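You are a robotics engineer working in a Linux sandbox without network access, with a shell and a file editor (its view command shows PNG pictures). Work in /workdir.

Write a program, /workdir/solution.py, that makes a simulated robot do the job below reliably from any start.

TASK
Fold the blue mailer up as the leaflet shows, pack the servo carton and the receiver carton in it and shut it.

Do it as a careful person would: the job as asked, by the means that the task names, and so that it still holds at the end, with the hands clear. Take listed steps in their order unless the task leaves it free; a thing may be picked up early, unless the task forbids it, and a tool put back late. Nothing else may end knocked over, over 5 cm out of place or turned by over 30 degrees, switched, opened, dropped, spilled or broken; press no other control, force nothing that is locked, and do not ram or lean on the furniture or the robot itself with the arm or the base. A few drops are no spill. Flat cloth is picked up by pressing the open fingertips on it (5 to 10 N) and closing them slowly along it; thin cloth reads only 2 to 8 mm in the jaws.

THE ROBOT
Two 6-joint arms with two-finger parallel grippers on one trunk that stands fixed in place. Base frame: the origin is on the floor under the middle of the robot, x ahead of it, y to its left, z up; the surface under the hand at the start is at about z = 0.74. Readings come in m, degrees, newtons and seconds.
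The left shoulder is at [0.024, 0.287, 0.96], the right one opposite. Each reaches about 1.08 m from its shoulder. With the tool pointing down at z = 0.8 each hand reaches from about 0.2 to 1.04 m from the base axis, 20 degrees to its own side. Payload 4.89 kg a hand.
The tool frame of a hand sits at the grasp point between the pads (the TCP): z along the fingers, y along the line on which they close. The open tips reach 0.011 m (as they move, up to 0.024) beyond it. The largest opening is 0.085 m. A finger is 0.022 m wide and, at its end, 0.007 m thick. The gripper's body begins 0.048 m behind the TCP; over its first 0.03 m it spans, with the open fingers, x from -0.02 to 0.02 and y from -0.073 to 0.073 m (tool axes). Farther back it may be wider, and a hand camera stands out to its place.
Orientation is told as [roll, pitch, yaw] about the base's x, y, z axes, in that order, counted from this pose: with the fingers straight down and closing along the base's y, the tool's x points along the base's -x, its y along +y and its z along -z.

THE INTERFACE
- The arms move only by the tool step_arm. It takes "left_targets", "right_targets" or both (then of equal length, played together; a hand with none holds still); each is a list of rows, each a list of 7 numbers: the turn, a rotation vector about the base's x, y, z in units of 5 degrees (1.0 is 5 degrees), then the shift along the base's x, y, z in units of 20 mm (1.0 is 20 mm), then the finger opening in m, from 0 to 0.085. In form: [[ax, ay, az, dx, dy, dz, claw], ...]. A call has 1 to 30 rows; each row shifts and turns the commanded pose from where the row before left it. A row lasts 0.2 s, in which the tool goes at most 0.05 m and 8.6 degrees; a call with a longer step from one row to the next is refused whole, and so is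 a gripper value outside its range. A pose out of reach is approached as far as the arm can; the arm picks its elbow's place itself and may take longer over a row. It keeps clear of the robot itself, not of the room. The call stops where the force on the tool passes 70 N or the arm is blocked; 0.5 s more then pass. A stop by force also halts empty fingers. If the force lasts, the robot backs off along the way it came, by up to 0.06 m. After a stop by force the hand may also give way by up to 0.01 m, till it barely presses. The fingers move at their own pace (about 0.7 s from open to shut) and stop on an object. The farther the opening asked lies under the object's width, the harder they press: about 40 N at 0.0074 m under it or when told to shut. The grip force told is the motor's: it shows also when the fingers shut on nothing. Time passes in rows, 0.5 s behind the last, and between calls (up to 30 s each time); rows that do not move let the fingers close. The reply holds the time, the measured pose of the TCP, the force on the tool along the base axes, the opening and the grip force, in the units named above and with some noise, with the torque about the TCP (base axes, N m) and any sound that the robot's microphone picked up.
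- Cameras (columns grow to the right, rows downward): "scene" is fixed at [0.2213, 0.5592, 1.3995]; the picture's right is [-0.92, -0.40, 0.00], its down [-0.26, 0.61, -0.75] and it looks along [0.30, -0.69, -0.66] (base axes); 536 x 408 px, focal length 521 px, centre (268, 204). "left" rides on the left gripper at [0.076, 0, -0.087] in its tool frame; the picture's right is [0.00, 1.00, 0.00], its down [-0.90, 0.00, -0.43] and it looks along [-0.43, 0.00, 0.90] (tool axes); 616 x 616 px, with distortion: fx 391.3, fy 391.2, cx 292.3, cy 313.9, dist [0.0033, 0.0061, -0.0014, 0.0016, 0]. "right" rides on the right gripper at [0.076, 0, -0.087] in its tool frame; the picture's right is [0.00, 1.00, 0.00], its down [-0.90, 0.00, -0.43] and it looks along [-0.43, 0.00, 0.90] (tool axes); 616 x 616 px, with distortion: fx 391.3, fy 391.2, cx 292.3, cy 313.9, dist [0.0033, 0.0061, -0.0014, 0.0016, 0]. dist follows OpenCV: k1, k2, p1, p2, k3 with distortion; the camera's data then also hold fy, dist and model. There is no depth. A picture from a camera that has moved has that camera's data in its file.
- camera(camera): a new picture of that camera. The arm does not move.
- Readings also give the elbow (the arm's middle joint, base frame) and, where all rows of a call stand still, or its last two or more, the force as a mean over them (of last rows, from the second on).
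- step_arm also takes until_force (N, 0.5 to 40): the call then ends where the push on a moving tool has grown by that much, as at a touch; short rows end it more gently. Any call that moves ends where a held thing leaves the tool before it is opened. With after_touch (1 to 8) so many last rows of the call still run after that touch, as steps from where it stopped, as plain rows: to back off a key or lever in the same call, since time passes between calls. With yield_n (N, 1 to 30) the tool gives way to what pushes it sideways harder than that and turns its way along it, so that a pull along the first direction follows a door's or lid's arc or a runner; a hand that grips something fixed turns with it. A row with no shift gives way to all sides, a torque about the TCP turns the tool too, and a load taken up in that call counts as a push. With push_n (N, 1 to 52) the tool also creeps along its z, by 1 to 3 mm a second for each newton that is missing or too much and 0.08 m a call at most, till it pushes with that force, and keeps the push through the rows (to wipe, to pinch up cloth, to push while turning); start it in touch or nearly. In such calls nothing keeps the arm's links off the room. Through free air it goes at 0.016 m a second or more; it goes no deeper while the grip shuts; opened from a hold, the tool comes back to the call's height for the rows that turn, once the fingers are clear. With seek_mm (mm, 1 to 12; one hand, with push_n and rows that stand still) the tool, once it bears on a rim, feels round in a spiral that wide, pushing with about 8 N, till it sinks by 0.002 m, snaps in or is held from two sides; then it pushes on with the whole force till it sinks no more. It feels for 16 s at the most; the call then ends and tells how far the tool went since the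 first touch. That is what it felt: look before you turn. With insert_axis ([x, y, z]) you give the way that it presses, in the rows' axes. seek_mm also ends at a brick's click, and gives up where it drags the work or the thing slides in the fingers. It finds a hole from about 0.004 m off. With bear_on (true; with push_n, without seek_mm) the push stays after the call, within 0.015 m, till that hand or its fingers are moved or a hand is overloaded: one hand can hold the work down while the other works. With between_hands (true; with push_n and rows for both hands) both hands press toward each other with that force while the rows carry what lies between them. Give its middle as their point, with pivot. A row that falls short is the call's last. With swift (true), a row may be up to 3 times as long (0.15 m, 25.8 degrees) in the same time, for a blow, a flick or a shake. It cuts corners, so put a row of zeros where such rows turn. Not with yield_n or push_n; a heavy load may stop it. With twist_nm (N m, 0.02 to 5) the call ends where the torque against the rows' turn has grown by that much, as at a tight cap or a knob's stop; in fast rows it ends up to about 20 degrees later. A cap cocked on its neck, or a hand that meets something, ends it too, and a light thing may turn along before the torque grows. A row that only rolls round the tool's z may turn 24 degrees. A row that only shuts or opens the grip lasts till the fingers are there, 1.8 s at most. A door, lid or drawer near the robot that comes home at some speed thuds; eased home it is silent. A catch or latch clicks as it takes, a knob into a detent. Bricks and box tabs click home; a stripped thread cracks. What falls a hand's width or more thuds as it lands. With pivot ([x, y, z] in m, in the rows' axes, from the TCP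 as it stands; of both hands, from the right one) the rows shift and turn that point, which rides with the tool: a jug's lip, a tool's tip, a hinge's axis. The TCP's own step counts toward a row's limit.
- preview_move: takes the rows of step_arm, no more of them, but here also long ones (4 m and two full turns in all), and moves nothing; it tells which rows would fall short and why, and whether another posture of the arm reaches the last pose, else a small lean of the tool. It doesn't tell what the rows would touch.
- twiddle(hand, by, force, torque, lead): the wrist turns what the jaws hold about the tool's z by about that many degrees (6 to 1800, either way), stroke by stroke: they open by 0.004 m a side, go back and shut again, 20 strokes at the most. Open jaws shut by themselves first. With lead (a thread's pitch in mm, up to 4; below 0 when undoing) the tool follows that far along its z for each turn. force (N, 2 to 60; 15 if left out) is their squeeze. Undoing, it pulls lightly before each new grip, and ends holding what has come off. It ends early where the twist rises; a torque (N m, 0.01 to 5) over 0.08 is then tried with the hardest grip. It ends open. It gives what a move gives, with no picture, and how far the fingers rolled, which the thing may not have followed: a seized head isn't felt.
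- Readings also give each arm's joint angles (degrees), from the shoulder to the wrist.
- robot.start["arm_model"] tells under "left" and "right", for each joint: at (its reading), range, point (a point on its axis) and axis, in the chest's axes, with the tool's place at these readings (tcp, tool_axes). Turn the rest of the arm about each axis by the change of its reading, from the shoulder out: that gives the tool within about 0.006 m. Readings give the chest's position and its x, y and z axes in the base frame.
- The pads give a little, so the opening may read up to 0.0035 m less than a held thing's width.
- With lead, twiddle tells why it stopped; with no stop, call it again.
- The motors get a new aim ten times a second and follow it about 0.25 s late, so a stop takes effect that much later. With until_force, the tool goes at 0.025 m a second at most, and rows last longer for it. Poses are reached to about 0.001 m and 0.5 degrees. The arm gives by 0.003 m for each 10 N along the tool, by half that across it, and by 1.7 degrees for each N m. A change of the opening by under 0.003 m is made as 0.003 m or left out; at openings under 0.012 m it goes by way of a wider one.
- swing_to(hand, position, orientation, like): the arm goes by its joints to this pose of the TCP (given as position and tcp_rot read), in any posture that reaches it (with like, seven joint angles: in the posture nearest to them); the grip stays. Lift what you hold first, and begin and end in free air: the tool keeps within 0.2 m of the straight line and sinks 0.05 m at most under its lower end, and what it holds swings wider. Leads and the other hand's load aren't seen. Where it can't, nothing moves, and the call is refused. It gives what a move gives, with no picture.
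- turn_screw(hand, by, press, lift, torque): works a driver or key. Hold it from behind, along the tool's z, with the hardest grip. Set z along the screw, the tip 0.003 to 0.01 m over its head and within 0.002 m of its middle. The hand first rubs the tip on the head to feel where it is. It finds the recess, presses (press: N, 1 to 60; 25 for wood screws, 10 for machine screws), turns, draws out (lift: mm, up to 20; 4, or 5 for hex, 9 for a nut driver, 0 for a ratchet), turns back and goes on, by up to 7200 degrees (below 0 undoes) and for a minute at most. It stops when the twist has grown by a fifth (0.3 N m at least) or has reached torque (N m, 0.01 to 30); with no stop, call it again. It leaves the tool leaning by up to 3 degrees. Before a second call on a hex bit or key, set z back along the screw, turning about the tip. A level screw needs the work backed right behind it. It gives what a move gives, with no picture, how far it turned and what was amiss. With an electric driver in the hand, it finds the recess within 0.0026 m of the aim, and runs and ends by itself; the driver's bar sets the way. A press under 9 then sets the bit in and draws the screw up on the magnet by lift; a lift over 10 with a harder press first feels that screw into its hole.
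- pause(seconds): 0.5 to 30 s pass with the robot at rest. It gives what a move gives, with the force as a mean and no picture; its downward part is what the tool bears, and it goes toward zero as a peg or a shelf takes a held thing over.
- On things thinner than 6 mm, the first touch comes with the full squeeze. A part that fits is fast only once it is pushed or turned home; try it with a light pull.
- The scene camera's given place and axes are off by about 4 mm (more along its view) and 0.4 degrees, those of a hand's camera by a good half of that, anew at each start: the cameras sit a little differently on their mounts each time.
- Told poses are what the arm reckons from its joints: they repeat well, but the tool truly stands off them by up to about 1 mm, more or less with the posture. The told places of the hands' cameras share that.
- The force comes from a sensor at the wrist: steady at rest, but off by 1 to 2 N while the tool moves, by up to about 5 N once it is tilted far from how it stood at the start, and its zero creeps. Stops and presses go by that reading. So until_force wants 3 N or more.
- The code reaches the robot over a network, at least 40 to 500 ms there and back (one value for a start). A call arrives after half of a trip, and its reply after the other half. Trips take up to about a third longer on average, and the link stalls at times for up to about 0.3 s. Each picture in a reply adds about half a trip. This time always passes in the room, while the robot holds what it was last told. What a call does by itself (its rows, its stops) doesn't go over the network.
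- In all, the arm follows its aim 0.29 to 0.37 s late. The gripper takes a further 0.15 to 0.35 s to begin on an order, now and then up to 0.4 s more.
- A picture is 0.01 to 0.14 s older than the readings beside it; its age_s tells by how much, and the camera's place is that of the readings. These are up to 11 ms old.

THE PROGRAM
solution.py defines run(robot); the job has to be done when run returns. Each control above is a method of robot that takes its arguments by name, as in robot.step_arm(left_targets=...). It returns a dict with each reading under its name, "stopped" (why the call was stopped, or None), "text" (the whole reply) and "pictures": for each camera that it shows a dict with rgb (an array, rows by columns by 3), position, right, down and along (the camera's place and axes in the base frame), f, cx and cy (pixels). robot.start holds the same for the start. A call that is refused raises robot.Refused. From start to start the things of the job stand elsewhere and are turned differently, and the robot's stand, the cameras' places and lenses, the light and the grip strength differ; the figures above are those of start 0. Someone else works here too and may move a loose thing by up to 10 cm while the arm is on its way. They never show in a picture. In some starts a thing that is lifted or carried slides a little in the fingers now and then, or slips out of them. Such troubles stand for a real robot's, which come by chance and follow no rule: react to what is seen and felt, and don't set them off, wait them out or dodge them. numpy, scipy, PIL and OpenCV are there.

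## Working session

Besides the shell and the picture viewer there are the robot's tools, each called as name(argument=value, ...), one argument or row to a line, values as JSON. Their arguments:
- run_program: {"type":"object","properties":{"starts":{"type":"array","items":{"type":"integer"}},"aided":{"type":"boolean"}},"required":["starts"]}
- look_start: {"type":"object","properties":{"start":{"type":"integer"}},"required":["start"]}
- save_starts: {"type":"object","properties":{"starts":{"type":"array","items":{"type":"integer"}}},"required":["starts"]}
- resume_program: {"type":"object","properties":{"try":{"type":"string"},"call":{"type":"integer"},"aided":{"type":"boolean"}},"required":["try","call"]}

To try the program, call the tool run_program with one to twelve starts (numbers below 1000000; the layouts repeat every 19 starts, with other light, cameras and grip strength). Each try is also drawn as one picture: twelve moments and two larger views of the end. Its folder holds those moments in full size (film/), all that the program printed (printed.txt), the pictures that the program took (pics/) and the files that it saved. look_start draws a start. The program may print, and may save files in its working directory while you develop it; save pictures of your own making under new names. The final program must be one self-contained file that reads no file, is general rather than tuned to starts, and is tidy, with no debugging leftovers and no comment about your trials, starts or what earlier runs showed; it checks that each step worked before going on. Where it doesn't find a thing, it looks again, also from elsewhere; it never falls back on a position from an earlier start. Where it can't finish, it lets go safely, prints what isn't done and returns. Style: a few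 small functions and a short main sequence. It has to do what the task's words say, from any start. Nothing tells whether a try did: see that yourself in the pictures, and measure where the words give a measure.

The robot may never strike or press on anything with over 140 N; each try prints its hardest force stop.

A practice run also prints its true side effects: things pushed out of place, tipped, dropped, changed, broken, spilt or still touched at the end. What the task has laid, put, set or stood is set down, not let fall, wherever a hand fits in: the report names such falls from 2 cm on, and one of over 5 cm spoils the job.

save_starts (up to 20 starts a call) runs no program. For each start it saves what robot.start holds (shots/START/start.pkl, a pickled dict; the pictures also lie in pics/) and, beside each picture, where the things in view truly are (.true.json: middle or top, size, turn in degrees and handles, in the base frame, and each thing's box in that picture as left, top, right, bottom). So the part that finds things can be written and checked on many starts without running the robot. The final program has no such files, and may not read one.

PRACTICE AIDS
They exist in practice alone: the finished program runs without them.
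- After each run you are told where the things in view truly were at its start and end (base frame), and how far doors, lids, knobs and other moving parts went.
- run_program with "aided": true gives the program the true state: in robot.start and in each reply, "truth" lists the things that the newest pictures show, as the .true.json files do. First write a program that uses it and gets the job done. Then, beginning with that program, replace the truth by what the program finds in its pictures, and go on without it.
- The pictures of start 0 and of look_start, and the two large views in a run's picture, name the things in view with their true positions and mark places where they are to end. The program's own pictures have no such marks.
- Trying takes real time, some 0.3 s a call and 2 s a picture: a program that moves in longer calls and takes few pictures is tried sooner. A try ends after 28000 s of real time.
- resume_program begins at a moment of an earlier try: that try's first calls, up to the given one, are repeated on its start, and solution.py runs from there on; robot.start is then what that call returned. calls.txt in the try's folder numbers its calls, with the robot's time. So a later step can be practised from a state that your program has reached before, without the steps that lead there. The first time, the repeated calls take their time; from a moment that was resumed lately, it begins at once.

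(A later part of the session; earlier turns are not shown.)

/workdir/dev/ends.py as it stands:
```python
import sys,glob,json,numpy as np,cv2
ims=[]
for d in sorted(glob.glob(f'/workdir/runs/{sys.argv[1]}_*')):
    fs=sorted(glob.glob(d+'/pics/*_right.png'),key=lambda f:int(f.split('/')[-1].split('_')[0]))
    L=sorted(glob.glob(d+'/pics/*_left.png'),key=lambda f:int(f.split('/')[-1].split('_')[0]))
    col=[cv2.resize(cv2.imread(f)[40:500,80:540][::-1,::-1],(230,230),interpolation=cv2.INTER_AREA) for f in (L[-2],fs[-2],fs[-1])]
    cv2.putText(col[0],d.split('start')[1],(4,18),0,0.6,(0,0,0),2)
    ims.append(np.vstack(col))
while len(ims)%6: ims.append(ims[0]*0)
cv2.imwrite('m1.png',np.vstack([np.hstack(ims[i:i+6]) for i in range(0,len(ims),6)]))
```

run_program(
  starts=[431001,431004,431007,431010,431013,431016,431019,431022,431025,431028],
)

```text
start 431001: the program ran to its end; ended at 988 s after 430 calls; force stops 0; side effects: none; picture: runs/085_start431001/film.png
truly, at the start (base frame, m): blue mailer middle [0.545, 0.032, 0.741], turned -60.0 degrees; servo carton middle [0.527, 0.381, 0.749], turned 146.0 degrees; blue mailer inside top [0.548, 0.034, 0.743], turned -60.0 degrees; receiver carton middle [0.594, -0.25, 0.748], turned 25.0 degrees; blue mailer right inner wall middle [0.646, -0.14, 0.741], turned to 0.0 degrees (shut 90.0, open 0.0); blue mailer right wall top middle [0.628, -0.11, 0.741], turned to 0.0 degrees (shut 90.0, open 0.0); blue mailer left lid wing middle [0.64, 0.216, 0.741], turned to 0.0 degrees (shut 90.0, open 0.0); blue mailer left back ear middle [0.559, 0.179, 0.741], turned to 0.0 degrees (shut 90.0, open 0.0); blue mailer right front ear middle [0.531, -0.115, 0.741], turned to -0.0 degrees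 (shut 90.0, open 0.0); blue mailer right outer wall middle [0.611, -0.08, 0.741], turned to -0.0 degrees (shut 90.0, open 0.0); blue mailer left inner wall middle [0.444, 0.204, 0.741], turned to 0.0 degrees (shut 90.0, open 0.0); blue mailer left wall top middle [0.461, 0.174, 0.741], turned to 0.0 degrees (shut 90.0, open 0.0); blue mailer left outer wall middle [0.479, 0.144, 0.741], turned to -0.0 degrees (shut 90.0, open 0.0); blue mailer right back ear middle [0.68, -0.027, 0.741], turned to 0.0 degrees (shut 90.0, open 0.0); blue mailer lid middle [0.695, 0.121, 0.741], turned to -0.0 degrees (shut 90.0, open 0.0); blue mailer back wall middle [0.621, 0.077, 0.741], turned to -0.0 degrees (shut 90.0, open 0.0)
truly, at the end (base frame, m): blue mailer middle [0.567, 0.001, 0.741], turned -89.0 degrees; blue mailer left wall top middle [0.565, 0.097, 0.804], turned to 90.9 degrees (shut 90.0, open 0.0); blue mailer right wall top middle [0.569, -0.094, 0.804], turned to 92.0 degrees (shut 90.0, open 0.0); blue mailer left outer wall middle [0.565, 0.1, 0.773], turned to 89.6 degrees (shut 90.0, open 0.0); blue mailer right outer wall middle [0.569, -0.097, 0.773], turned to 89.6 degrees (shut 90.0, open 0.0); blue mailer left inner wall middle [0.565, 0.093, 0.773], turned to 88.4 degrees (shut 90.0, open 0.0); blue mailer right front ear middle [0.537, -0.094, 0.772], turned to 89.5 degrees (shut 90.0, open 0.0); blue mailer left lid wing middle [0.566, 0.087, 0.779], turned to 93.4 degrees (shut 90.0, open 0.0); blue mailer right inner wall middle [0.569, -0.09, 0.773], turned to 87.3 degrees (shut 90.0, open 0.0); blue mailer right lid wing middle [0.57, -0.084, 0.779], turned to 94.5 degrees (shut 90.0, open 0.0); blue mailer lid middle [0.567, 0.001, 0.802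], turned to 91.2 degrees (shut 90.0, open 0.0); blue mailer front wall middle [0.51, 0.0, 0.773], turned to 89.2 degrees (shut 90.0, open 0.0); blue mailer tuck flap middle [0.513, 0.0, 0.772], turned to 88.4 degrees (shut 90.0, open 0.0); blue mailer back wall middle [0.623, 0.003, 0.773], turned to 91.2 degrees (shut 90.0, open 0.0)
truly, parts that move: blue mailer right inner wall turns from 90 (shut) to 0 (open) degrees: 0 at the start, 0 to 109 on the way, 87.3 at the end; blue mailer right wall top turns from 90 (shut) to 0 (open) degrees: 0 at the start, 0 to 99.6 on the way, 92 at the end; blue mailer left lid wing turns from 90 (shut) to 0 (open) degrees: 0 at the start, 0 to 159.9 on the way, 93.4 at the end; blue mailer left back ear turns from 90 (shut) to 0 (open) degrees: 0 at the start, -49.7 to 148.9 on the way, 89.5 at the end; blue mailer right front ear turns from 90 (shut) to 0 (open) degrees: -0 at the start, -44.7 to 151.8 on the way, 89.5 at the end; blue mailer right outer wall turns from 90 (shut) to 0 (open) degrees: -0 at the start, -0 to 90.4 on the way, 89.6 at the end; blue mailer left inner wall turns from 90 (shut) to 0 (open) degrees: 0 at the start, 0 to 109.4 on the way, 88.4 at the end; blue mailer left wall top turns from 90 (shut) to 0 (open) degrees: 0 at the start, 0 to 94.2 on the way, 90.9 at the end
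The mailer is folded, packed and shut.

start 431004: the program ran to its end; ended at 1052 s after 489 calls; force stops 0; side effects: none; picture: runs/085_start431004/film.png
truly, at the start (base frame, m): blue mailer middle [0.493, -0.086, 0.741], turned -86.0 degrees; servo carton middle [0.538, 0.316, 0.749], turned -128.0 degrees; blue mailer inside top [0.497, -0.086, 0.743], turned -86.0 degrees; receiver carton middle [0.676, -0.319, 0.748], turned 12.0 degrees; blue mailer right inner wall middle [0.507, -0.284, 0.741], turned to 0.0 degrees (shut 90.0, open 0.0); blue mailer right wall top middle [0.505, -0.25, 0.741], turned to 0.0 degrees (shut 90.0, open 0.0); blue mailer right outer wall middle [0.502, -0.216, 0.741], turned to -0.0 degrees (shut 90.0, open 0.0); blue mailer right back ear middle [0.588, -0.199, 0.741], turned to 0.0 degrees (shut 90.0, open 0.0); blue mailer left back ear middle [0.571, 0.04, 0.741], turned to 0.0 degrees (shut 90.0, open 0.0); blue mailer left lid wing middle [0.66, 0.036, 0.741], turned to 0.0 degrees (shut 90.0, open 0.0); blue mailer left inner wall middle [0.479, 0.113, 0.741], turned to 0.0 degrees (shut 90.0, open 0.0); blue mailer right front ear middle [0.415, -0.212, 0.741], turned to -0.0 degrees (shut 90.0, open 0.0); blue mailer left wall top middle [0.482, 0.079, 0.741], turned to 0.0 degrees (shut 90.0, open 0.0); blue mailer left outer wall middle [0.484, 0.044, 0.741], turned to -0.0 degrees (shut 90.0, open 0.0); blue mailer right lid wing middle [0.675, -0.184, 0.741], turned to 0.0 degrees (shut 90.0, open 0.0); blue mailer back wall middle [0.581, -0.08, 0.741], turned to -0.0 degrees (shut 90.0, open 0.0)
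truly, at the end (base frame, m): blue mailer middle [0.545, 0.003, 0.741], turned -88.0 degrees; blue mailer left wall top middle [0.542, 0.098, 0.804], turned to 90.7 degrees (shut 90.0, open 0.0); blue mailer right wall top middle [0.547, -0.092, 0.804], turned to 91.9 degrees (shut 90.0, open 0.0); blue mailer left outer wall middle [0.542, 0.102, 0.773], turned to 89.6 degrees (shut 90.0, open 0.0); blue mailer right outer wall middle [0.547, -0.095, 0.773], turned to 89.6 degrees (shut 90.0, open 0.0); blue mailer left inner wall middle [0.542, 0.094, 0.773], turned to 88.6 degrees (shut 90.0, open 0.0); blue mailer left lid wing middle [0.543, 0.089, 0.779], turned to 93.3 degrees (shut 90.0, open 0.0); blue mailer right lid wing middle [0.548, -0.083, 0.779], turned to 92.6 degrees (shut 90.0, open 0.0); blue mailer right inner wall middle [0.547, -0.088, 0.773], turned to 87.5 degrees (shut 90.0, open 0.0); blue mailer lid middle [0.545, 0.003, 0.802], turned to 91.2 degrees (shut 90.0, open 0.0); blue mailer front wall middle [0.488, 0.002, 0.773], turned to 89.2 degrees (shut 90.0, open 0.0); blue mailer tuck flap middle [0.491, 0.002, 0.772], turned to 88.4 degrees (shut 90.0, open 0.0); blue mailer back wall middle [0.6, 0.005, 0.773], turned to 91.2 degrees (shut 90.0, open 0.0); leaflet middle [0.923, -0.154, 0.873], turned -88.0 degrees
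truly, parts that move: blue mailer right inner wall turns from 90 (shut) to 0 (open) degrees: 0 at the start, -0.1 to 109.5 on the way, 87.5 at the end; blue mailer right wall top turns from 90 (shut) to 0 (open) degrees: 0 at the start, -0.1 to 99 on the way, 91.9 at the end; blue mailer right outer wall turns from 90 (shut) to 0 (open) degrees: -0 at the start, -0 to 90.4 on the way, 89.6 at the end; blue mailer right back ear turns from 90 (shut) to 0 (open) degrees: 0 at the start, -53.6 to 150.4 on the way, 89.5 at the end; blue mailer left back ear turns from 90 (shut) to 0 (open) degrees: 0 at the start, -53.6 to 148.2 on the way, 89.5 at the end; blue mailer left lid wing turns from 90 (shut) to 0 (open) degrees: 0 at the start, 0 to 160.5 on the way, 93.3 at the end; blue mailer left inner wall turns from 90 (shut) to 0 (open) degrees: 0 at the start, -0.1 to 109.7 on the way, 88.6 at the end; blue mailer right front ear turns from 90 (shut) to 0 (open) degrees: -0 at the start, -43.8 to 151.4 on the way, 89.5 at the end
A step failed at 182 s: the front wall is not in the fingers.
A step failed at 249 s: the front wall is not in the fingers.
The mailer is folded, packed and shut.

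start 431007: the program ran to its end; ended at 960 s after 430 calls; force stops 0; side effects: none; picture: runs/085_start431007/film.png
truly, at the start (base frame, m): blue mailer middle [0.501, 0.037, 0.741], turned -55.0 degrees; servo carton middle [0.466, 0.36, 0.749], turned -110.0 degrees; blue mailer inside top [0.505, 0.039, 0.743], turned -55.0 degrees; receiver carton middle [0.73, -0.174, 0.748], turned -84.0 degrees; blue mailer right front ear middle [0.5, -0.111, 0.741], turned to -0.0 degrees (shut 90.0, open 0.0); blue mailer right wall top middle [0.596, -0.098, 0.741], turned to 0.0 degrees (shut 90.0, open 0.0); blue mailer right outer wall middle [0.576, -0.069, 0.741], turned to -0.0 degrees (shut 90.0, open 0.0); blue mailer right inner wall middle [0.616, -0.126, 0.741], turned to 0.0 degrees (shut 90.0, open 0.0); blue mailer right back ear middle [0.641, -0.011, 0.741], turned to 0.0 degrees (shut 90.0, open 0.0); blue mailer front wall middle [0.43, -0.014, 0.741], turned to 0.0 degrees (shut 90.0, open 0.0); blue mailer back wall middle [0.573, 0.088, 0.741], turned to -0.0 degrees (shut 90.0, open 0.0); blue mailer left lid wing middle [0.581, 0.228, 0.741], turned to 0.0 degrees (shut 90.0, open 0.0); blue mailer left back ear middle [0.503, 0.185, 0.741], turned to 0.0 degrees (shut 90.0, open 0.0); blue mailer right lid wing middle [0.708, 0.047, 0.741], turned to 0.0 degrees (shut 90.0, open 0.0); blue mailer lid middle [0.644, 0.137, 0.741], turned to -0.0 degrees (shut 90.0, open 0.0); blue mailer tuck flap middle [0.712, 0.185, 0.741], turned to -0.0 degrees (shut 90.0, open 0.0)
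truly, at the end (base frame, m): blue mailer left wall top middle [0.565, 0.095, 0.804], turned to 90.5 degrees (shut 90.0, open 0.0); blue mailer right wall top middle [0.569, -0.095, 0.804], turned to 91.9 degrees (shut 90.0, open 0.0); blue mailer left outer wall middle [0.565, 0.099, 0.773], turned to 89.6 degrees (shut 90.0, open 0.0); blue mailer right outer wall middle [0.569, -0.098, 0.773], turned to 89.6 degrees (shut 90.0, open 0.0); blue mailer left lid wing middle [0.566, 0.086, 0.779], turned to 93.7 degrees (shut 90.0, open 0.0); blue mailer right inner wall middle [0.569, -0.091, 0.773], turned to 87.5 degrees (shut 90.0, open 0.0); blue mailer right lid wing middle [0.57, -0.085, 0.779], turned to 94.4 degrees (shut 90.0, open 0.0); blue mailer lid middle [0.567, 0.0, 0.802], turned to 91.2 degrees (shut 90.0, open 0.0); blue mailer front wall middle [0.51, -0.001, 0.773], turned to 89.2 degrees (shut 90.0, open 0.0); blue mailer tuck flap middle [0.513, -0.001, 0.772], turned to 88.4 degrees (shut 90.0, open 0.0); blue mailer back wall middle [0.623, 0.002, 0.773], turned to 91.2 degrees (shut 90.0, open 0.0)
truly, parts that move: blue mailer right front ear turns from 90 (shut) to 0 (open) degrees: -0 at the start, -47.5 to 149.9 on the way, 89.5 at the end; blue mailer right wall top turns from 90 (shut) to 0 (open) degrees: 0 at the start, 0 to 99.6 on the way, 91.9 at the end; blue mailer right outer wall turns from 90 (shut) to 0 (open) degrees: -0 at the start, -0 to 90.4 on the way, 89.6 at the end; blue mailer right inner wall turns from 90 (shut) to 0 (open) degrees: 0 at the start, 0 to 108.8 on the way, 87.5 at the end; blue mailer right back ear turns from 90 (shut) to 0 (open) degrees: 0 at the start, -51 to 147.6 on the way, 89.5 at the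 end; blue mailer front wall turns from 90 (shut) to 0 (open) degrees: 0 at the start, 0 to 153.5 on the way, 89.2 at the end; blue mailer back wall turns from 90 (shut) to 0 (open) degrees: -0 at the start, -0 to 154.5 on the way, 91.2 at the end; blue mailer left lid wing turns from 90 (shut) to 0 (open) degrees: 0 at the start, 0 to 160.2 on the way, 93.7 at the end
The mailer is folded, packed and shut.

start 431010: the program ran to its end; ended at 996 s after 454 calls; force stops 0; side effects: none; picture: runs/085_start431010/film.png
truly, at the start (base frame, m): blue mailer middle [0.574, -0.104, 0.741], turned -73.0 degrees; servo carton middle [0.574, 0.344, 0.749], turned 89.0 degrees; blue mailer inside top [0.578, -0.103, 0.743], turned -73.0 degrees; receiver carton middle [0.77, -0.361, 0.748], turned -108.0 degrees; blue mailer right inner wall middle [0.631, -0.295, 0.741], turned to 0.0 degrees (shut 90.0, open 0.0); blue mailer left inner wall middle [0.518, 0.087, 0.741], turned to 0.0 degrees (shut 90.0, open 0.0); blue mailer left wall top middle [0.527, 0.054, 0.741], turned to 0.0 degrees (shut 90.0, open 0.0); blue mailer right wall top middle [0.622, -0.262, 0.741], turned to 0.0 degrees (shut 90.0, open 0.0); blue mailer left outer wall middle [0.537, 0.021, 0.741], turned to -0.0 degrees (shut 90.0, open 0.0); blue mailer right outer wall middle [0.612, -0.228, 0.741], turned to -0.0 degrees (shut 90.0, open 0.0); blue mailer left back ear middle [0.623, 0.036, 0.741], turned to 0.0 degrees (shut 90.0, open 0.0); blue mailer right front ear middle [0.526, -0.244, 0.741], turned to -0.0 degrees (shut 90.0, open 0.0); blue mailer left front ear middle [0.457, -0.014, 0.741], turned to -0.0 degrees (shut 90.0, open 0.0); blue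 mailer right back ear middle [0.692, -0.194, 0.741], turned to 0.0 degrees (shut 90.0, open 0.0); blue mailer left lid wing middle [0.711, 0.052, 0.741], turned to 0.0 degrees (shut 90.0, open 0.0); blue mailer back wall middle [0.659, -0.079, 0.741], turned to -0.0 degrees (shut 90.0, open 0.0)
truly, at the end (base frame, m): blue mailer left wall top middle [0.565, 0.099, 0.804], turned to 90.4 degrees (shut 90.0, open 0.0); blue mailer right wall top middle [0.569, -0.092, 0.804], turned to 92.1 degrees (shut 90.0, open 0.0); blue mailer left outer wall middle [0.565, 0.102, 0.773], turned to 89.6 degrees (shut 90.0, open 0.0); blue mailer right outer wall middle [0.569, -0.095, 0.773], turned to 89.6 degrees (shut 90.0, open 0.0); blue mailer right inner wall middle [0.569, -0.088, 0.773], turned to 87.3 degrees (shut 90.0, open 0.0); blue mailer left lid wing middle [0.566, 0.089, 0.779], turned to 93.4 degrees (shut 90.0, open 0.0); blue mailer right lid wing middle [0.569, -0.082, 0.779], turned to 94.1 degrees (shut 90.0, open 0.0); blue mailer lid middle [0.567, 0.003, 0.802], turned to 91.2 degrees (shut 90.0, open 0.0); blue mailer front wall middle [0.51, 0.002, 0.773], turned to 89.2 degrees (shut 90.0, open 0.0); blue mailer tuck flap middle [0.513, 0.002, 0.772], turned to 88.4 degrees (shut 90.0, open 0.0); blue mailer back wall middle [0.623, 0.004, 0.773], turned to 91.2 degrees (shut 90.0, open 0.0)
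truly, parts that move: blue mailer right inner wall turns from 90 (shut) to 0 (open) degrees: 0 at the start, 0 to 106.9 on the way, 87.3 at the end; blue mailer left inner wall turns from 90 (shut) to 0 (open) degrees: 0 at the start, 0 to 109.3 on the way, 88.9 at the end; blue mailer left wall top turns from 90 (shut) to 0 (open) degrees: 0 at the start, 0 to 94 on the way, 90.4 at the end; blue mailer right wall top turns from 90 (shut) to 0 (open) degrees: 0 at the start, 0 to 99.5 on the way, 92.1 at the end; blue mailer left outer wall turns from 90 (shut) to 0 (open) degrees: -0 at the start, -0.2 to 90.4 on the way, 89.6 at the end; blue mailer right outer wall turns from 90 (shut) to 0 (open) degrees: -0 at the start, -0 to 90.4 on the way, 89.6 at the end; blue mailer left back ear turns from 90 (shut) to 0 (open) degrees: 0 at the start, -55.1 to 151.9 on the way, 89.5 at the end; blue mailer right front ear turns from 90 (shut) to 0 (open) degrees: -0 at the start, -53.1 to 151.4 on the way, 89.5 at the end
A step failed at 108 s: a finger met something beside the receiver carton.
A step failed at 137 s: stopped in row 6 (right hand): the held thing left the tool; the commanded pose is now the measured one.
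The mailer is folded, packed and shut.

start 431013: the program ran to its end; ended at 947 s after 432 calls; force stops 0; side effects: none; picture: runs/085_start431013/film.png
truly, at the start (base frame, m): blue mailer middle [0.542, 0.005, 0.741], turned -51.0 degrees; servo carton middle [0.46, 0.267, 0.749], turned -76.0 degrees; blue mailer inside top [0.545, 0.007, 0.743], turned -51.0 degrees; receiver carton middle [0.516, -0.231, 0.748], turned 35.0 degrees; blue mailer right inner wall middle [0.667, -0.15, 0.741], turned to 0.0 degrees (shut 90.0, open 0.0); blue mailer right wall top middle [0.645, -0.123, 0.741], turned to 0.0 degrees (shut 90.0, open 0.0); blue mailer right outer wall middle [0.623, -0.096, 0.741], turned to -0.0 degrees (shut 90.0, open 0.0); blue mailer right front ear middle [0.55, -0.143, 0.741], turned to -0.0 degrees (shut 90.0, open 0.0); blue mailer left lid wing middle [0.608, 0.201, 0.741], turned to 0.0 degrees (shut 90.0, open 0.0); blue mailer right back ear middle [0.684, -0.034, 0.741], turned to 0.0 degrees (shut 90.0, open 0.0); blue mailer tuck flap middle [0.741, 0.167, 0.741], turned to -0.0 degrees (shut 90.0, open 0.0); blue mailer lid middle [0.677, 0.115, 0.741], turned to -0.0 degrees (shut 90.0, open 0.0); blue mailer left back ear middle [0.533, 0.153, 0.741], turned to 0.0 degrees (shut 90.0, open 0.0); blue mailer back wall middle [0.61, 0.06, 0.741], turned to -0.0 degrees (shut 90.0, open 0.0); leaflet middle [0.905, 0.013, 0.873], turned -106.0 degrees; blue mailer right lid wing middle [0.747, 0.029, 0.741], turned to 0.0 degrees (shut 90.0, open 0.0)
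truly, at the end (base frame, m): blue mailer left wall top middle [0.474, 0.098, 0.804], turned to 90.5 degrees (shut 90.0, open 0.0); blue mailer right wall top middle [0.478, -0.092, 0.804], turned to 91.9 degrees (shut 90.0, open 0.0); blue mailer left outer wall middle [0.474, 0.101, 0.773], turned to 89.6 degrees (shut 90.0, open 0.0); blue mailer right outer wall middle [0.478, -0.096, 0.773], turned to 89.6 degrees (shut 90.0, open 0.0); blue mailer left lid wing middle [0.475, 0.089, 0.779], turned to 93.0 degrees (shut 90.0, open 0.0); blue mailer right lid wing middle [0.478, -0.083, 0.779], turned to 92.3 degrees (shut 90.0, open 0.0); blue mailer right inner wall middle [0.478, -0.089, 0.773], turned to 87.4 degrees (shut 90.0, open 0.0); blue mailer lid middle [0.476, 0.003, 0.802], turned to 91.2 degrees (shut 90.0, open 0.0); blue mailer front wall middle [0.419, 0.002, 0.773], turned to 89.2 degrees (shut 90.0, open 0.0); blue mailer tuck flap middle [0.422, 0.002, 0.772], turned to 88.4 degrees (shut 90.0, open 0.0); blue mailer back wall middle [0.532, 0.004, 0.773], turned to 91.2 degrees (shut 90.0, open 0.0)
truly, parts that move: blue mailer right inner wall turns from 90 (shut) to 0 (open) degrees: 0 at the start, 0 to 108.5 on the way, 87.4 at the end; blue mailer right wall top turns from 90 (shut) to 0 (open) degrees: 0 at the start, -0.1 to 99.6 on the way, 91.9 at the end; blue mailer right outer wall turns from 90 (shut) to 0 (open) degrees: -0 at the start, -0 to 90.4 on the way, 89.6 at the end; blue mailer right front ear turns from 90 (shut) to 0 (open) degrees: -0 at the start, -52.9 to 154.1 on the way, 89.5 at the end; blue mailer left lid wing turns from 90 (shut) to 0 (open) degrees: 0 at the start, 0 to 159.4 on the way, 93 at the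 end; blue mailer right back ear turns from 90 (shut) to 0 (open) degrees: 0 at the start, -54.9 to 148.8 on the way, 89.5 at the end; blue mailer tuck flap turns from 90 (shut) to 0 (open) degrees: -0 at the start, -0.4 to 112.2 on the way, 88.4 at the end; blue mailer lid turns from 90 (shut) to 0 (open) degrees: -0 at the start, -5.3 to 91.2 on the way, 91.2 at the end
The mailer is folded, packed and shut.

start 431016: the program ran to its end; ended at 982 s after 431 calls; force stops 1, the hardest at 70 N; side effects: none; picture: runs/085_start431016/film.png
truly, at the start (base frame, m): blue mailer middle [0.58, -0.047, 0.741], turned -93.0 degrees; servo carton middle [0.626, 0.366, 0.749], turned -173.0 degrees; blue mailer inside top [0.584, -0.047, 0.743], turned -93.0 degrees; receiver carton middle [0.716, -0.247, 0.748], turned 23.0 degrees; blue mailer left inner wall middle [0.592, 0.152, 0.741], turned to 0.0 degrees (shut 90.0, open 0.0); blue mailer left wall top middle [0.59, 0.118, 0.741], turned to 0.0 degrees (shut 90.0, open 0.0); blue mailer left outer wall middle [0.588, 0.083, 0.741], turned to -0.0 degrees (shut 90.0, open 0.0); blue mailer left front ear middle [0.501, 0.078, 0.741], turned to -0.0 degrees (shut 90.0, open 0.0); blue mailer left back ear middle [0.674, 0.068, 0.741], turned to 0.0 degrees (shut 90.0, open 0.0); blue mailer right inner wall middle [0.568, -0.245, 0.741], turned to 0.0 degrees (shut 90.0, open 0.0); blue mailer right wall top middle [0.57, -0.211, 0.741], turned to 0.0 degrees (shut 90.0, open 0.0); blue mailer right front ear middle [0.487, -0.161, 0.741], turned to -0.0 degrees (shut 90.0, open 0.0); blue mailer right outer wall middle [0.572, -0.176, 0.741], turned to -0.0 degrees (shut 90.0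, open 0.0); blue mailer left lid wing middle [0.761, 0.053, 0.741], turned to 0.0 degrees (shut 90.0, open 0.0); blue mailer right back ear middle [0.66, -0.172, 0.741], turned to 0.0 degrees (shut 90.0, open 0.0); blue mailer front wall middle [0.493, -0.041, 0.741], turned to 0.0 degrees (shut 90.0, open 0.0)
truly, at the end (base frame, m): blue mailer left wall top middle [0.566, 0.098, 0.804], turned to 90.7 degrees (shut 90.0, open 0.0); blue mailer right wall top middle [0.57, -0.093, 0.804], turned to 91.9 degrees (shut 90.0, open 0.0); blue mailer left outer wall middle [0.566, 0.101, 0.773], turned to 89.6 degrees (shut 90.0, open 0.0); blue mailer right outer wall middle [0.571, -0.096, 0.773], turned to 89.6 degrees (shut 90.0, open 0.0); blue mailer right front ear middle [0.539, -0.093, 0.772], turned to 89.5 degrees (shut 90.0, open 0.0); blue mailer left lid wing middle [0.567, 0.088, 0.779], turned to 92.9 degrees (shut 90.0, open 0.0); blue mailer right lid wing middle [0.571, -0.083, 0.779], turned to 92.9 degrees (shut 90.0, open 0.0); blue mailer right inner wall middle [0.57, -0.089, 0.773], turned to 87.4 degrees (shut 90.0, open 0.0); blue mailer lid middle [0.569, 0.002, 0.802], turned to 91.2 degrees (shut 90.0, open 0.0); blue mailer front wall middle [0.511, 0.001, 0.773], turned to 89.2 degrees (shut 90.0, open 0.0); blue mailer tuck flap middle [0.514, 0.001, 0.772], turned to 88.4 degrees (shut 90.0, open 0.0); blue mailer back wall middle [0.624, 0.004, 0.773], turned to 91.2 degrees (shut 90.0, open 0.0)
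truly, parts that move: blue mailer left inner wall turns from 90 (shut) to 0 (open) degrees: 0 at the start, 0 to 109 on the way, 88.6 at the end; blue mailer left wall top turns from 90 (shut) to 0 (open) degrees: 0 at the start, 0 to 94.1 on the way, 90.7 at the end; blue mailer left outer wall turns from 90 (shut) to 0 (open) degrees: -0 at the start, -0.2 to 90.4 on the way, 89.6 at the end; blue mailer left front ear turns from 90 (shut) to 0 (open) degrees: -0 at the start, -47.6 to 150.3 on the way, 89.5 at the end; blue mailer left back ear turns from 90 (shut) to 0 (open) degrees: 0 at the start, -52.1 to 149.4 on the way, 89.5 at the end; blue mailer right inner wall turns from 90 (shut) to 0 (open) degrees: 0 at the start, -0.1 to 108.7 on the way, 87.4 at the end; blue mailer right wall top turns from 90 (shut) to 0 (open) degrees: 0 at the start, -0.1 to 99.2 on the way, 91.9 at the end; blue mailer right front ear turns from 90 (shut) to 0 (open) degrees: -0 at the start, -47.6 to 150.9 on the way, 89.5 at the end
The mailer is folded, packed and shut.

start 431019: the program ran to its end; ended at 893 s after 412 calls; force stops 0; side effects: none; picture: runs/085_start431019/film.png
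truly, at the start (base frame, m): blue mailer middle [0.4, -0.068, 0.741], turned -67.0 degrees; servo carton middle [0.429, 0.238, 0.749], turned 56.0 degrees; blue mailer inside top [0.404, -0.067, 0.743], turned -67.0 degrees; receiver carton middle [0.375, -0.463, 0.748], turned -168.0 degrees; blue mailer tuck flap middle [0.638, 0.031, 0.741], turned to -0.0 degrees (shut 90.0, open 0.0); blue mailer left lid wing middle [0.519, 0.101, 0.741], turned to 0.0 degrees (shut 90.0, open 0.0); blue mailer lid middle [0.561, -0.001, 0.741], turned to -0.0 degrees (shut 90.0, open 0.0); leaflet middle [0.855, -0.048, 0.873], turned -87.0 degrees; blue mailer right inner wall middle [0.477, -0.252, 0.741], turned to 0.0 degrees (shut 90.0, open 0.0); blue mailer left back ear middle [0.434, 0.076, 0.741], turned to 0.0 degrees (shut 90.0, open 0.0); blue mailer back wall middle [0.482, -0.034, 0.741], turned to -0.0 degrees (shut 90.0, open 0.0); blue mailer right lid wing middle [0.604, -0.102, 0.741], turned to 0.0 degrees (shut 90.0, open 0.0); blue mailer right wall top middle [0.464, -0.22, 0.741], turned to 0.0 degrees (shut 90.0, open 0.0); blue mailer right front ear middle [0.367, -0.212, 0.741], turned to -0.0 degrees (shut 90.0, open 0.0); blue mailer right outer wall middle [0.45, -0.188, 0.741], turned to -0.0 degrees (shut 90.0, open 0.0); blue mailer right back ear middle [0.526, -0.145, 0.741], turned to 0.0 degrees (shut 90.0, open 0.0)
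truly, at the end (base frame, m): blue mailer right wall top middle [0.47, -0.088, 0.804], turned to 91.9 degrees (shut 90.0, open 0.0); blue mailer left wall top middle [0.463, 0.102, 0.804], turned to 90.6 degrees (shut 90.0, open 0.0); blue mailer right outer wall middle [0.47, -0.091, 0.773], turned to 89.6 degrees (shut 90.0, open 0.0); blue mailer left outer wall middle [0.463, 0.106, 0.773], turned to 89.6 degrees (shut 90.0, open 0.0); blue mailer right lid wing middle [0.47, -0.079, 0.779], turned to 92.3 degrees (shut 90.0, open 0.0); blue mailer right inner wall middle [0.47, -0.084, 0.773], turned to 87.5 degrees (shut 90.0, open 0.0); blue mailer left lid wing middle [0.464, 0.093, 0.779], turned to 92.5 degrees (shut 90.0, open 0.0); blue mailer left inner wall middle [0.463, 0.098, 0.773], turned to 88.8 degrees (shut 90.0, open 0.0); blue mailer lid middle [0.467, 0.007, 0.802], turned to 91.2 degrees (shut 90.0, open 0.0); blue mailer front wall middle [0.41, 0.005, 0.773], turned to 89.2 degrees (shut 90.0, open 0.0); blue mailer tuck flap middle [0.413, 0.005, 0.772], turned to 88.4 degrees (shut 90.0, open 0.0); blue mailer back wall middle [0.522, 0.009, 0.773], turned to 91.2 degrees (shut 90.0, open 0.0)
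truly, parts that move: blue mailer tuck flap turns from 90 (shut) to 0 (open) degrees: -0 at the start, -0.3 to 112 on the way, 88.4 at the end; blue mailer left lid wing turns from 90 (shut) to 0 (open) degrees: 0 at the start, 0 to 158.6 on the way, 92.5 at the end; blue mailer lid turns from 90 (shut) to 0 (open) degrees: -0 at the start, -4.9 to 91.2 on the way, 91.2 at the end; blue mailer right inner wall turns from 90 (shut) to 0 (open) degrees: 0 at the start, -0.1 to 107.1 on the way, 87.5 at the end; blue mailer left back ear turns from 90 (shut) to 0 (open) degrees: 0 at the start, -60.8 to 149 on the way, 89.5 at the end; blue mailer back wall turns from 90 (shut) to 0 (open) degrees: -0 at the start, -0 to 157.3 on the way, 91.2 at the end; blue mailer right lid wing turns from 90 (shut) to 0 (open) degrees: 0 at the start, 0 to 158.6 on the way, 92.3 at the end; blue mailer right wall top turns from 90 (shut) to 0 (open) degrees: 0 at the start, -0.1 to 99.6 on the way, 91.9 at the end
The mailer is folded, packed and shut.

start 431022: the program ran to its end; ended at 970 s after 424 calls; force stops 0; side effects: none; picture: runs/085_start431022/film.png
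truly, at the start (base frame, m): blue mailer middle [0.592, 0.04, 0.741], turned -85.0 degrees; servo carton middle [0.6, 0.495, 0.749], turned -66.0 degrees; blue mailer inside top [0.596, 0.041, 0.743], turned -85.0 degrees; receiver carton middle [0.551, -0.264, 0.748], turned 126.0 degrees; blue mailer left inner wall middle [0.574, 0.239, 0.741], turned to 0.0 degrees (shut 90.0, open 0.0); blue mailer right inner wall middle [0.609, -0.158, 0.741], turned to 0.0 degrees (shut 90.0, open 0.0); blue mailer right wall top middle [0.606, -0.124, 0.741], turned to 0.0 degrees (shut 90.0, open 0.0); blue mailer left wall top middle [0.577, 0.204, 0.741], turned to 0.0 degrees (shut 90.0, open 0.0); blue mailer left back ear middle [0.667, 0.167, 0.741], turned to 0.0 degrees (shut 90.0, open 0.0); blue mailer right outer wall middle [0.603, -0.089, 0.741], turned to -0.0 degrees (shut 90.0, open 0.0); blue mailer left lid wing middle [0.756, 0.165, 0.741], turned to 0.0 degrees (shut 90.0, open 0.0); blue mailer left outer wall middle [0.58, 0.17, 0.741], turned to -0.0 degrees (shut 90.0, open 0.0); blue mailer right back ear middle [0.688, -0.072, 0.741], turned to 0.0 degrees (shut 90.0, open 0.0); blue mailer right front ear middle [0.516, -0.087, 0.741], turned to -0.0 degrees (shut 90.0, open 0.0); blue mailer right lid wing middle [0.775, -0.054, 0.741], turned to 0.0 degrees (shut 90.0, open 0.0); blue mailer left front ear middle [0.495, 0.152, 0.741], turned to -0.0 degrees (shut 90.0, open 0.0)
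truly, at the end (base frame, m): blue mailer left wall top middle [0.561, 0.095, 0.805], turned to 90.4 degrees (shut 90.0, open 0.0); blue mailer right wall top middle [0.566, -0.095, 0.804], turned to 92.8 degrees (shut 90.0, open 0.0); blue mailer left outer wall middle [0.561, 0.099, 0.773], turned to 89.6 degrees (shut 90.0, open 0.0); blue mailer right outer wall middle [0.566, -0.098, 0.773], turned to 89.6 degrees (shut 90.0, open 0.0); blue mailer left lid wing middle [0.562, 0.085, 0.779], turned to 94.1 degrees (shut 90.0, open 0.0); blue mailer right lid wing middle [0.567, -0.086, 0.779], turned to 93.4 degrees (shut 90.0, open 0.0); blue mailer right inner wall middle [0.566, -0.091, 0.773], turned to 86.6 degrees (shut 90.0, open 0.0); blue mailer lid middle [0.564, 0.0, 0.802], turned to 91.2 degrees (shut 90.0, open 0.0); blue mailer front wall middle [0.507, -0.002, 0.773], turned to 89.2 degrees (shut 90.0, open 0.0); blue mailer tuck flap middle [0.51, -0.002, 0.772], turned to 88.4 degrees (shut 90.0, open 0.0); blue mailer back wall middle [0.619, 0.002, 0.773], turned to 91.2 degrees (shut 90.0, open 0.0)
truly, parts that move: blue mailer left inner wall turns from 90 (shut) to 0 (open) degrees: 0 at the start, 0 to 109.5 on the way, 89 at the end; blue mailer right inner wall turns from 90 (shut) to 0 (open) degrees: 0 at the start, 0 to 107.2 on the way, 86.6 at the end; blue mailer right wall top turns from 90 (shut) to 0 (open) degrees: 0 at the start, 0 to 99.6 on the way, 92.8 at the end; blue mailer left wall top turns from 90 (shut) to 0 (open) degrees: 0 at the start, 0 to 94.1 on the way, 90.4 at the end; blue mailer left back ear turns from 90 (shut) to 0 (open) degrees: 0 at the start, -52.1 to 151.1 on the way, 89.5 at the end; blue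 mailer right outer wall turns from 90 (shut) to 0 (open) degrees: -0 at the start, -0 to 90.4 on the way, 89.6 at the end; blue mailer left lid wing turns from 90 (shut) to 0 (open) degrees: 0 at the start, 0 to 161.1 on the way, 94.1 at the end; blue mailer left outer wall turns from 90 (shut) to 0 (open) degrees: -0 at the start, -0.2 to 90.4 on the way, 89.6 at the end
The mailer is folded, packed and shut.

start 431025: the program ran to its end; ended at 1054 s after 444 calls; force stops 0; side effects: none; picture: runs/085_start431025/film.png
truly, at the start (base frame, m): blue mailer middle [0.589, -0.012, 0.741], turned -63.0 degrees; servo carton middle [0.634, 0.248, 0.749], turned -27.0 degrees; blue mailer inside top [0.592, -0.01, 0.743], turned -63.0 degrees; receiver carton middle [0.526, -0.328, 0.748], turned -69.0 degrees; blue mailer left inner wall middle [0.498, 0.165, 0.741], turned to 0.0 degrees (shut 90.0, open 0.0); blue mailer left wall top middle [0.513, 0.135, 0.741], turned to 0.0 degrees (shut 90.0, open 0.0); blue mailer left outer wall middle [0.529, 0.104, 0.741], turned to -0.0 degrees (shut 90.0, open 0.0); blue mailer left back ear middle [0.611, 0.135, 0.741], turned to 0.0 degrees (shut 90.0, open 0.0); blue mailer right front ear middle [0.566, -0.158, 0.741], turned to -0.0 degrees (shut 90.0, open 0.0); blue mailer right inner wall middle [0.68, -0.189, 0.741], turned to 0.0 degrees (shut 90.0, open 0.0); blue mailer left front ear middle [0.457, 0.055, 0.741], turned to -0.0 degrees (shut 90.0, open 0.0); blue mailer right wall top middle [0.664, -0.158, 0.741], turned to 0.0 degrees (shut 90.0, open 0.0); blue mailer right outer wall middle [0.648, -0.127, 0.741], turned to -0.0 degrees (shut 90.0, open 0.0); blue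 mailer left lid wing middle [0.694, 0.166, 0.741], turned to 0.0 degrees (shut 90.0, open 0.0); blue mailer front wall middle [0.511, -0.052, 0.741], turned to 0.0 degrees (shut 90.0, open 0.0); blue mailer back wall middle [0.667, 0.029, 0.741], turned to -0.0 degrees (shut 90.0, open 0.0)
truly, at the end (base frame, m): blue mailer middle [0.567, 0.004, 0.741], turned -88.0 degrees; blue mailer left wall top middle [0.564, 0.1, 0.805], turned to 90.4 degrees (shut 90.0, open 0.0); blue mailer right wall top middle [0.57, -0.091, 0.804], turned to 91.8 degrees (shut 90.0, open 0.0); blue mailer left outer wall middle [0.564, 0.103, 0.773], turned to 89.6 degrees (shut 90.0, open 0.0); blue mailer right outer wall middle [0.57, -0.094, 0.773], turned to 89.6 degrees (shut 90.0, open 0.0); blue mailer left lid wing middle [0.565, 0.09, 0.779], turned to 92.7 degrees (shut 90.0, open 0.0); blue mailer right inner wall middle [0.569, -0.087, 0.773], turned to 87.5 degrees (shut 90.0, open 0.0); blue mailer right lid wing middle [0.57, -0.081, 0.779], turned to 93.9 degrees (shut 90.0, open 0.0); blue mailer lid middle [0.567, 0.005, 0.802], turned to 91.2 degrees (shut 90.0, open 0.0); blue mailer front wall middle [0.51, 0.003, 0.773], turned to 89.2 degrees (shut 90.0, open 0.0); blue mailer tuck flap middle [0.513, 0.003, 0.772], turned to 88.4 degrees (shut 90.0, open 0.0); blue mailer back wall middle [0.623, 0.006, 0.773], turned to 91.2 degrees (shut 90.0, open 0.0)
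truly, parts that move: blue mailer left inner wall turns from 90 (shut) to 0 (open) degrees: 0 at the start, 0 to 109.8 on the way, 89 at the end; blue mailer left wall top turns from 90 (shut) to 0 (open) degrees: 0 at the start, 0 to 94 on the way, 90.4 at the end; blue mailer left outer wall turns from 90 (shut) to 0 (open) degrees: -0 at the start, -0.2 to 90.4 on the way, 89.6 at the end; blue mailer left back ear turns from 90 (shut) to 0 (open) degrees: 0 at the start, -54.3 to 148.7 on the way, 89.5 at the end; blue mailer right front ear turns from 90 (shut) to 0 (open) degrees: -0 at the start, -46.8 to 150.5 on the way, 89.5 at the end; blue mailer right inner wall turns from 90 (shut) to 0 (open) degrees: 0 at the start, 0 to 109.7 on the way, 87.5 at the end; blue mailer left front ear turns from 90 (shut) to 0 (open) degrees: -0 at the start, -46.8 to 149.7 on the way, 89.5 at the end; blue mailer right wall top turns from 90 (shut) to 0 (open) degrees: 0 at the start, 0 to 99.4 on the way, 91.8 at the end
A step failed at 81 s: the fingers have not closed on the servo carton.
The mailer is folded, packed and shut.

start 431028: the program ran to its end; ended at 984 s after 454 calls; force stops 0; side effects: none; picture: runs/085_start431028/film.png
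truly, at the start (base frame, m): blue mailer middle [0.513, -0.116, 0.741], turned 122.0 degrees; servo carton middle [0.643, 0.345, 0.749], turned 121.0 degrees; blue mailer inside top [0.509, -0.118, 0.743], turned 122.0 degrees; receiver carton middle [0.641, -0.372, 0.748], turned 153.0 degrees; blue mailer left back ear middle [0.502, -0.264, 0.741], turned to 0.0 degrees (shut 90.0, open 0.0); blue mailer left inner wall middle [0.617, -0.286, 0.741], turned to 0.0 degrees (shut 90.0, open 0.0); blue mailer left wall top middle [0.599, -0.256, 0.741], turned to 0.0 degrees (shut 90.0, open 0.0); blue mailer left lid wing middle [0.422, -0.302, 0.741], turned to 0.0 degrees (shut 90.0, open 0.0); blue mailer left outer wall middle [0.581, -0.227, 0.741], turned to -0.0 degrees (shut 90.0, open 0.0); blue mailer back wall middle [0.438, -0.162, 0.741], turned to -0.0 degrees (shut 90.0, open 0.0); blue mailer left front ear middle [0.65, -0.173, 0.741], turned to -0.0 degrees (shut 90.0, open 0.0); blue mailer lid middle [0.364, -0.208, 0.741], turned to -0.0 degrees (shut 90.0, open 0.0); blue mailer right front ear middle [0.524, 0.032, 0.741], turned to -0.0 degrees (shut 90.0, open 0.0); blue mailer tuck flap middle [0.294, -0.251, 0.741], turned to -0.0 degrees (shut 90.0, open 0.0); blue mailer right inner wall middle [0.408, 0.054, 0.741], turned to 0.0 degrees (shut 90.0, open 0.0); blue mailer right wall top middle [0.426, 0.024, 0.741], turned to 0.0 degrees (shut 90.0, open 0.0)
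truly, at the end (base frame, m): blue mailer middle [0.463, -0.028, 0.741], turned -86.0 degrees; blue mailer left wall top middle [0.457, 0.067, 0.804], turned to 90.6 degrees (shut 90.0, open 0.0); blue mailer right wall top middle [0.47, -0.123, 0.804], turned to 91.5 degrees (shut 90.0, open 0.0); blue mailer left outer wall middle [0.457, 0.07, 0.773], turned to 89.6 degrees (shut 90.0, open 0.0); blue mailer right outer wall middle [0.47, -0.126, 0.773], turned to 89.6 degrees (shut 90.0, open 0.0); blue mailer right front ear middle [0.438, -0.125, 0.772], turned to 89.5 degrees (shut 90.0, open 0.0); blue mailer left lid wing middle [0.458, 0.058, 0.779], turned to 91.5 degrees (shut 90.0, open 0.0); blue mailer right lid wing middle [0.47, -0.114, 0.779], turned to 92.3 degrees (shut 90.0, open 0.0); blue mailer right inner wall middle [0.469, -0.119, 0.773], turned to 87.9 degrees (shut 90.0, open 0.0); blue mailer lid middle [0.464, -0.028, 0.802], turned to 91.2 degrees (shut 90.0, open 0.0); blue mailer front wall middle [0.407, -0.032, 0.773], turned to 89.2 degrees (shut 90.0, open 0.0); blue mailer tuck flap middle [0.41, -0.032, 0.772], turned to 88.4 degrees (shut 90.0, open 0.0); blue mailer back wall middle [0.519, -0.024, 0.773], turned to 91.2 degrees (shut 90.0, open 0.0); leaflet middle [0.855, 0.118, 0.873], turned -75.0 degrees
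truly, parts that move: blue mailer left back ear turns from 90 (shut) to 0 (open) degrees: 0 at the start, -62.2 to 148.8 on the way, 89.5 at the end; blue mailer left inner wall turns from 90 (shut) to 0 (open) degrees: 0 at the start, 0 to 109 on the way, 88.7 at the end; blue mailer left wall top turns from 90 (shut) to 0 (open) degrees: 0 at the start, 0 to 96.1 on the way, 90.6 at the end; blue mailer left lid wing turns from 90 (shut) to 0 (open) degrees: 0 at the start, 0 to 159.1 on the way, 91.5 at the end; blue mailer left outer wall turns from 90 (shut) to 0 (open) degrees: -0 at the start, -0.2 to 90.4 on the way, 89.6 at the end; blue mailer back wall turns from 90 (shut) to 0 (open) degrees: -0 at the start, -0 to 157.8 on the way, 91.2 at the end; blue mailer left front ear turns from 90 (shut) to 0 (open) degrees: -0 at the start, -50.1 to 151.7 on the way, 89.5 at the end; blue mailer lid turns from 90 (shut) to 0 (open) degrees: -0 at the start, -4.7 to 91.2 on the way, 91.2 at the end
A step failed at 698 s: stopped in row 24 (left hand): the held thing left the tool; the commanded pose is now the measured one.
The mailer is folded, packed and shut.
```

```bash
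cd /workdir/dev; cmp ../solution.py ../runs/085_start431001/solution.py && echo same; python ends.py 085; cd ../runs; grep -H failed 078_*/printed.txt 079_*/printed.txt 085_*/printed.txt | sed 's#/printed.txt##' | cut -c1-130
```

```text
same
078_start95004:A step failed at 792 s: stopped in row 28 (left hand): the held thing left the tool; the commanded pose is now the 
078_start95004:A step failed at 850 s: a finger met something beside the servo carton.
078_start95014:A step failed at 120 s: stopped in row 8 (right hand): the held thing left the tool; the commanded pose is now the 
078_start95016:A step failed at 886 s: stopped in row 4 (right hand): the held thing left the tool; the commanded pose is now the 
079_start95001:A step failed at 188 s: the front wall is not in the fingers.
079_start95001:A step failed at 238 s: the result does not look as it should.
079_start95001:A step failed at 859 s: stopped in row 12 (right hand): the held thing left the tool; the commanded pose is now the
079_start95007:A step failed at 687 s: the fingers have not closed on the servo carton.
079_start95015:A step failed at 742 s: stopped in row 8 (left hand): the held thing left the tool; the commanded pose is now the m
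079_start95017:A step failed at 82 s: stopped in row 12 (left hand): the held thing left the tool; the commanded pose is now the m
085_start431004:A step failed at 182 s: the front wall is not in the fingers.
085_start431004:A step failed at 249 s: the front wall is not in the fingers.
085_start431010:A step failed at 108 s: a finger met something beside the receiver carton.
085_start431010:A step failed at 137 s: stopped in row 6 (right hand): the held thing left the tool; the commanded pose is now the
085_start431025:A step failed at 81 s: the fingers have not closed on the servo carton.
085_start431028:A step failed at 698 s: stopped in row 24 (left hand): the held thing left the tool; the commanded pose is now the
```

View /workdir/dev/m1.png

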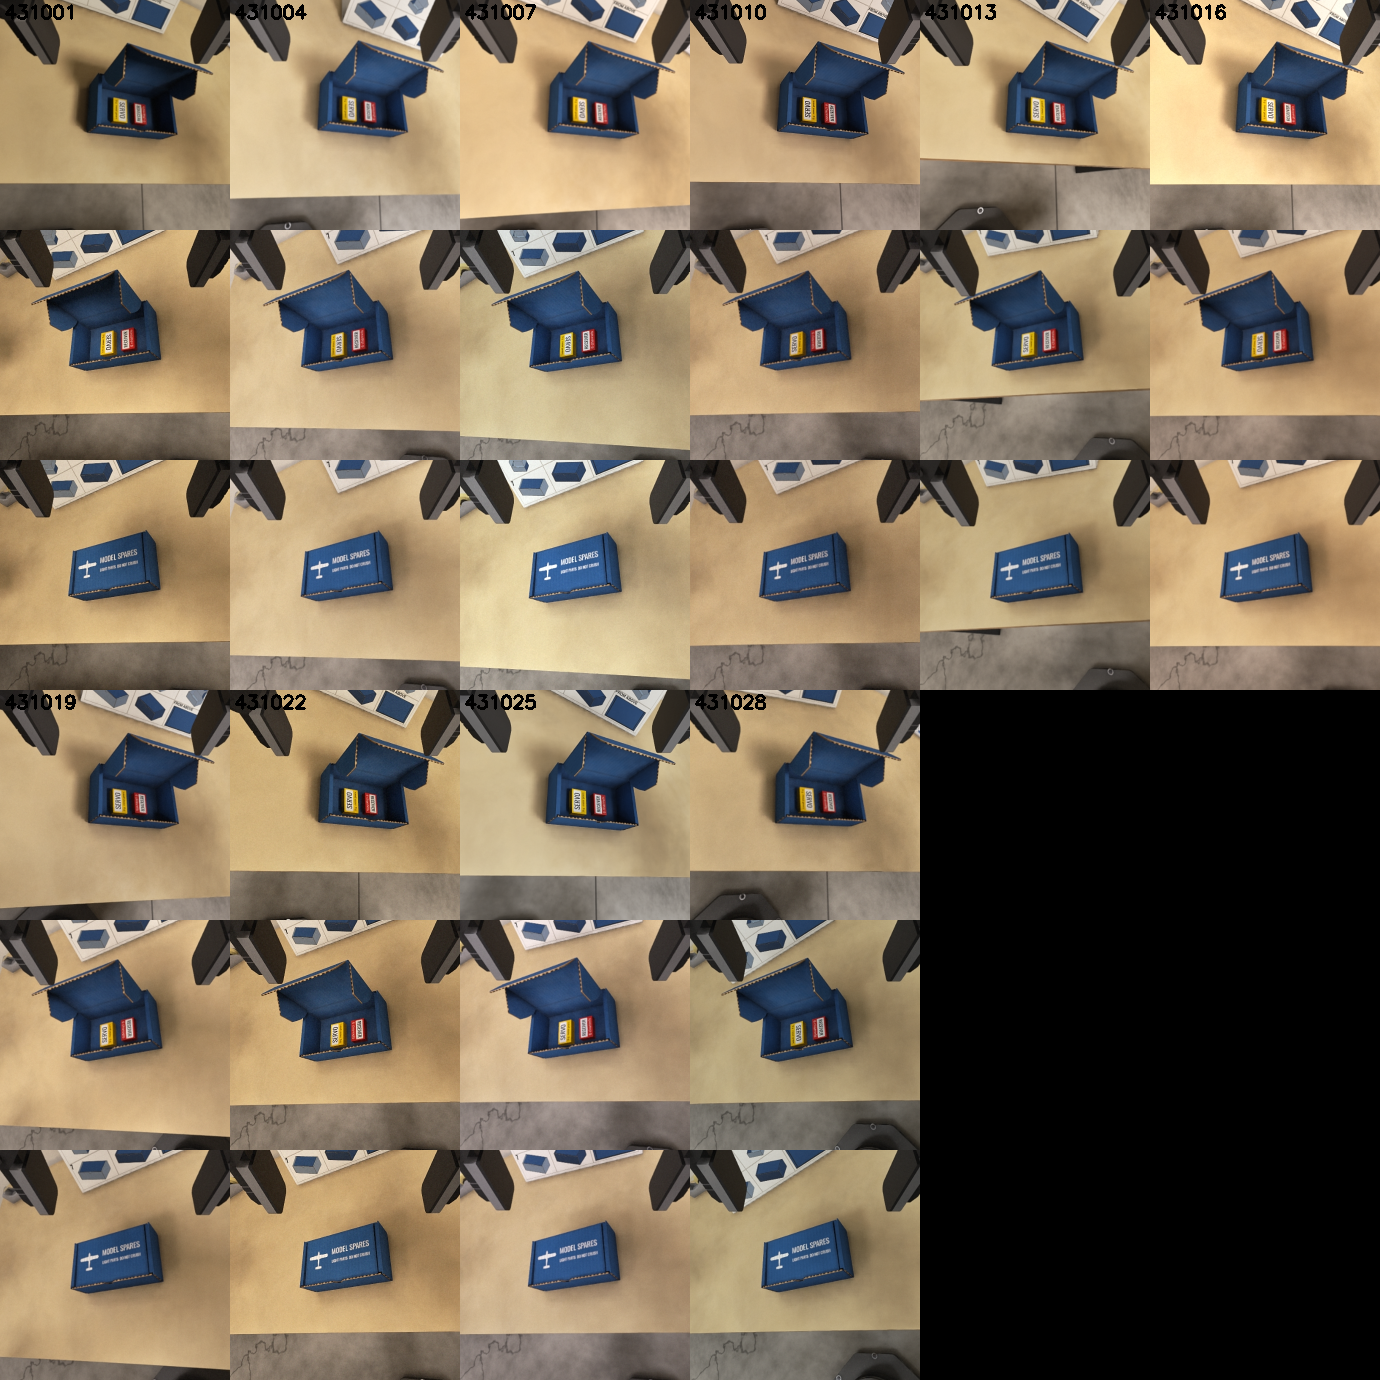

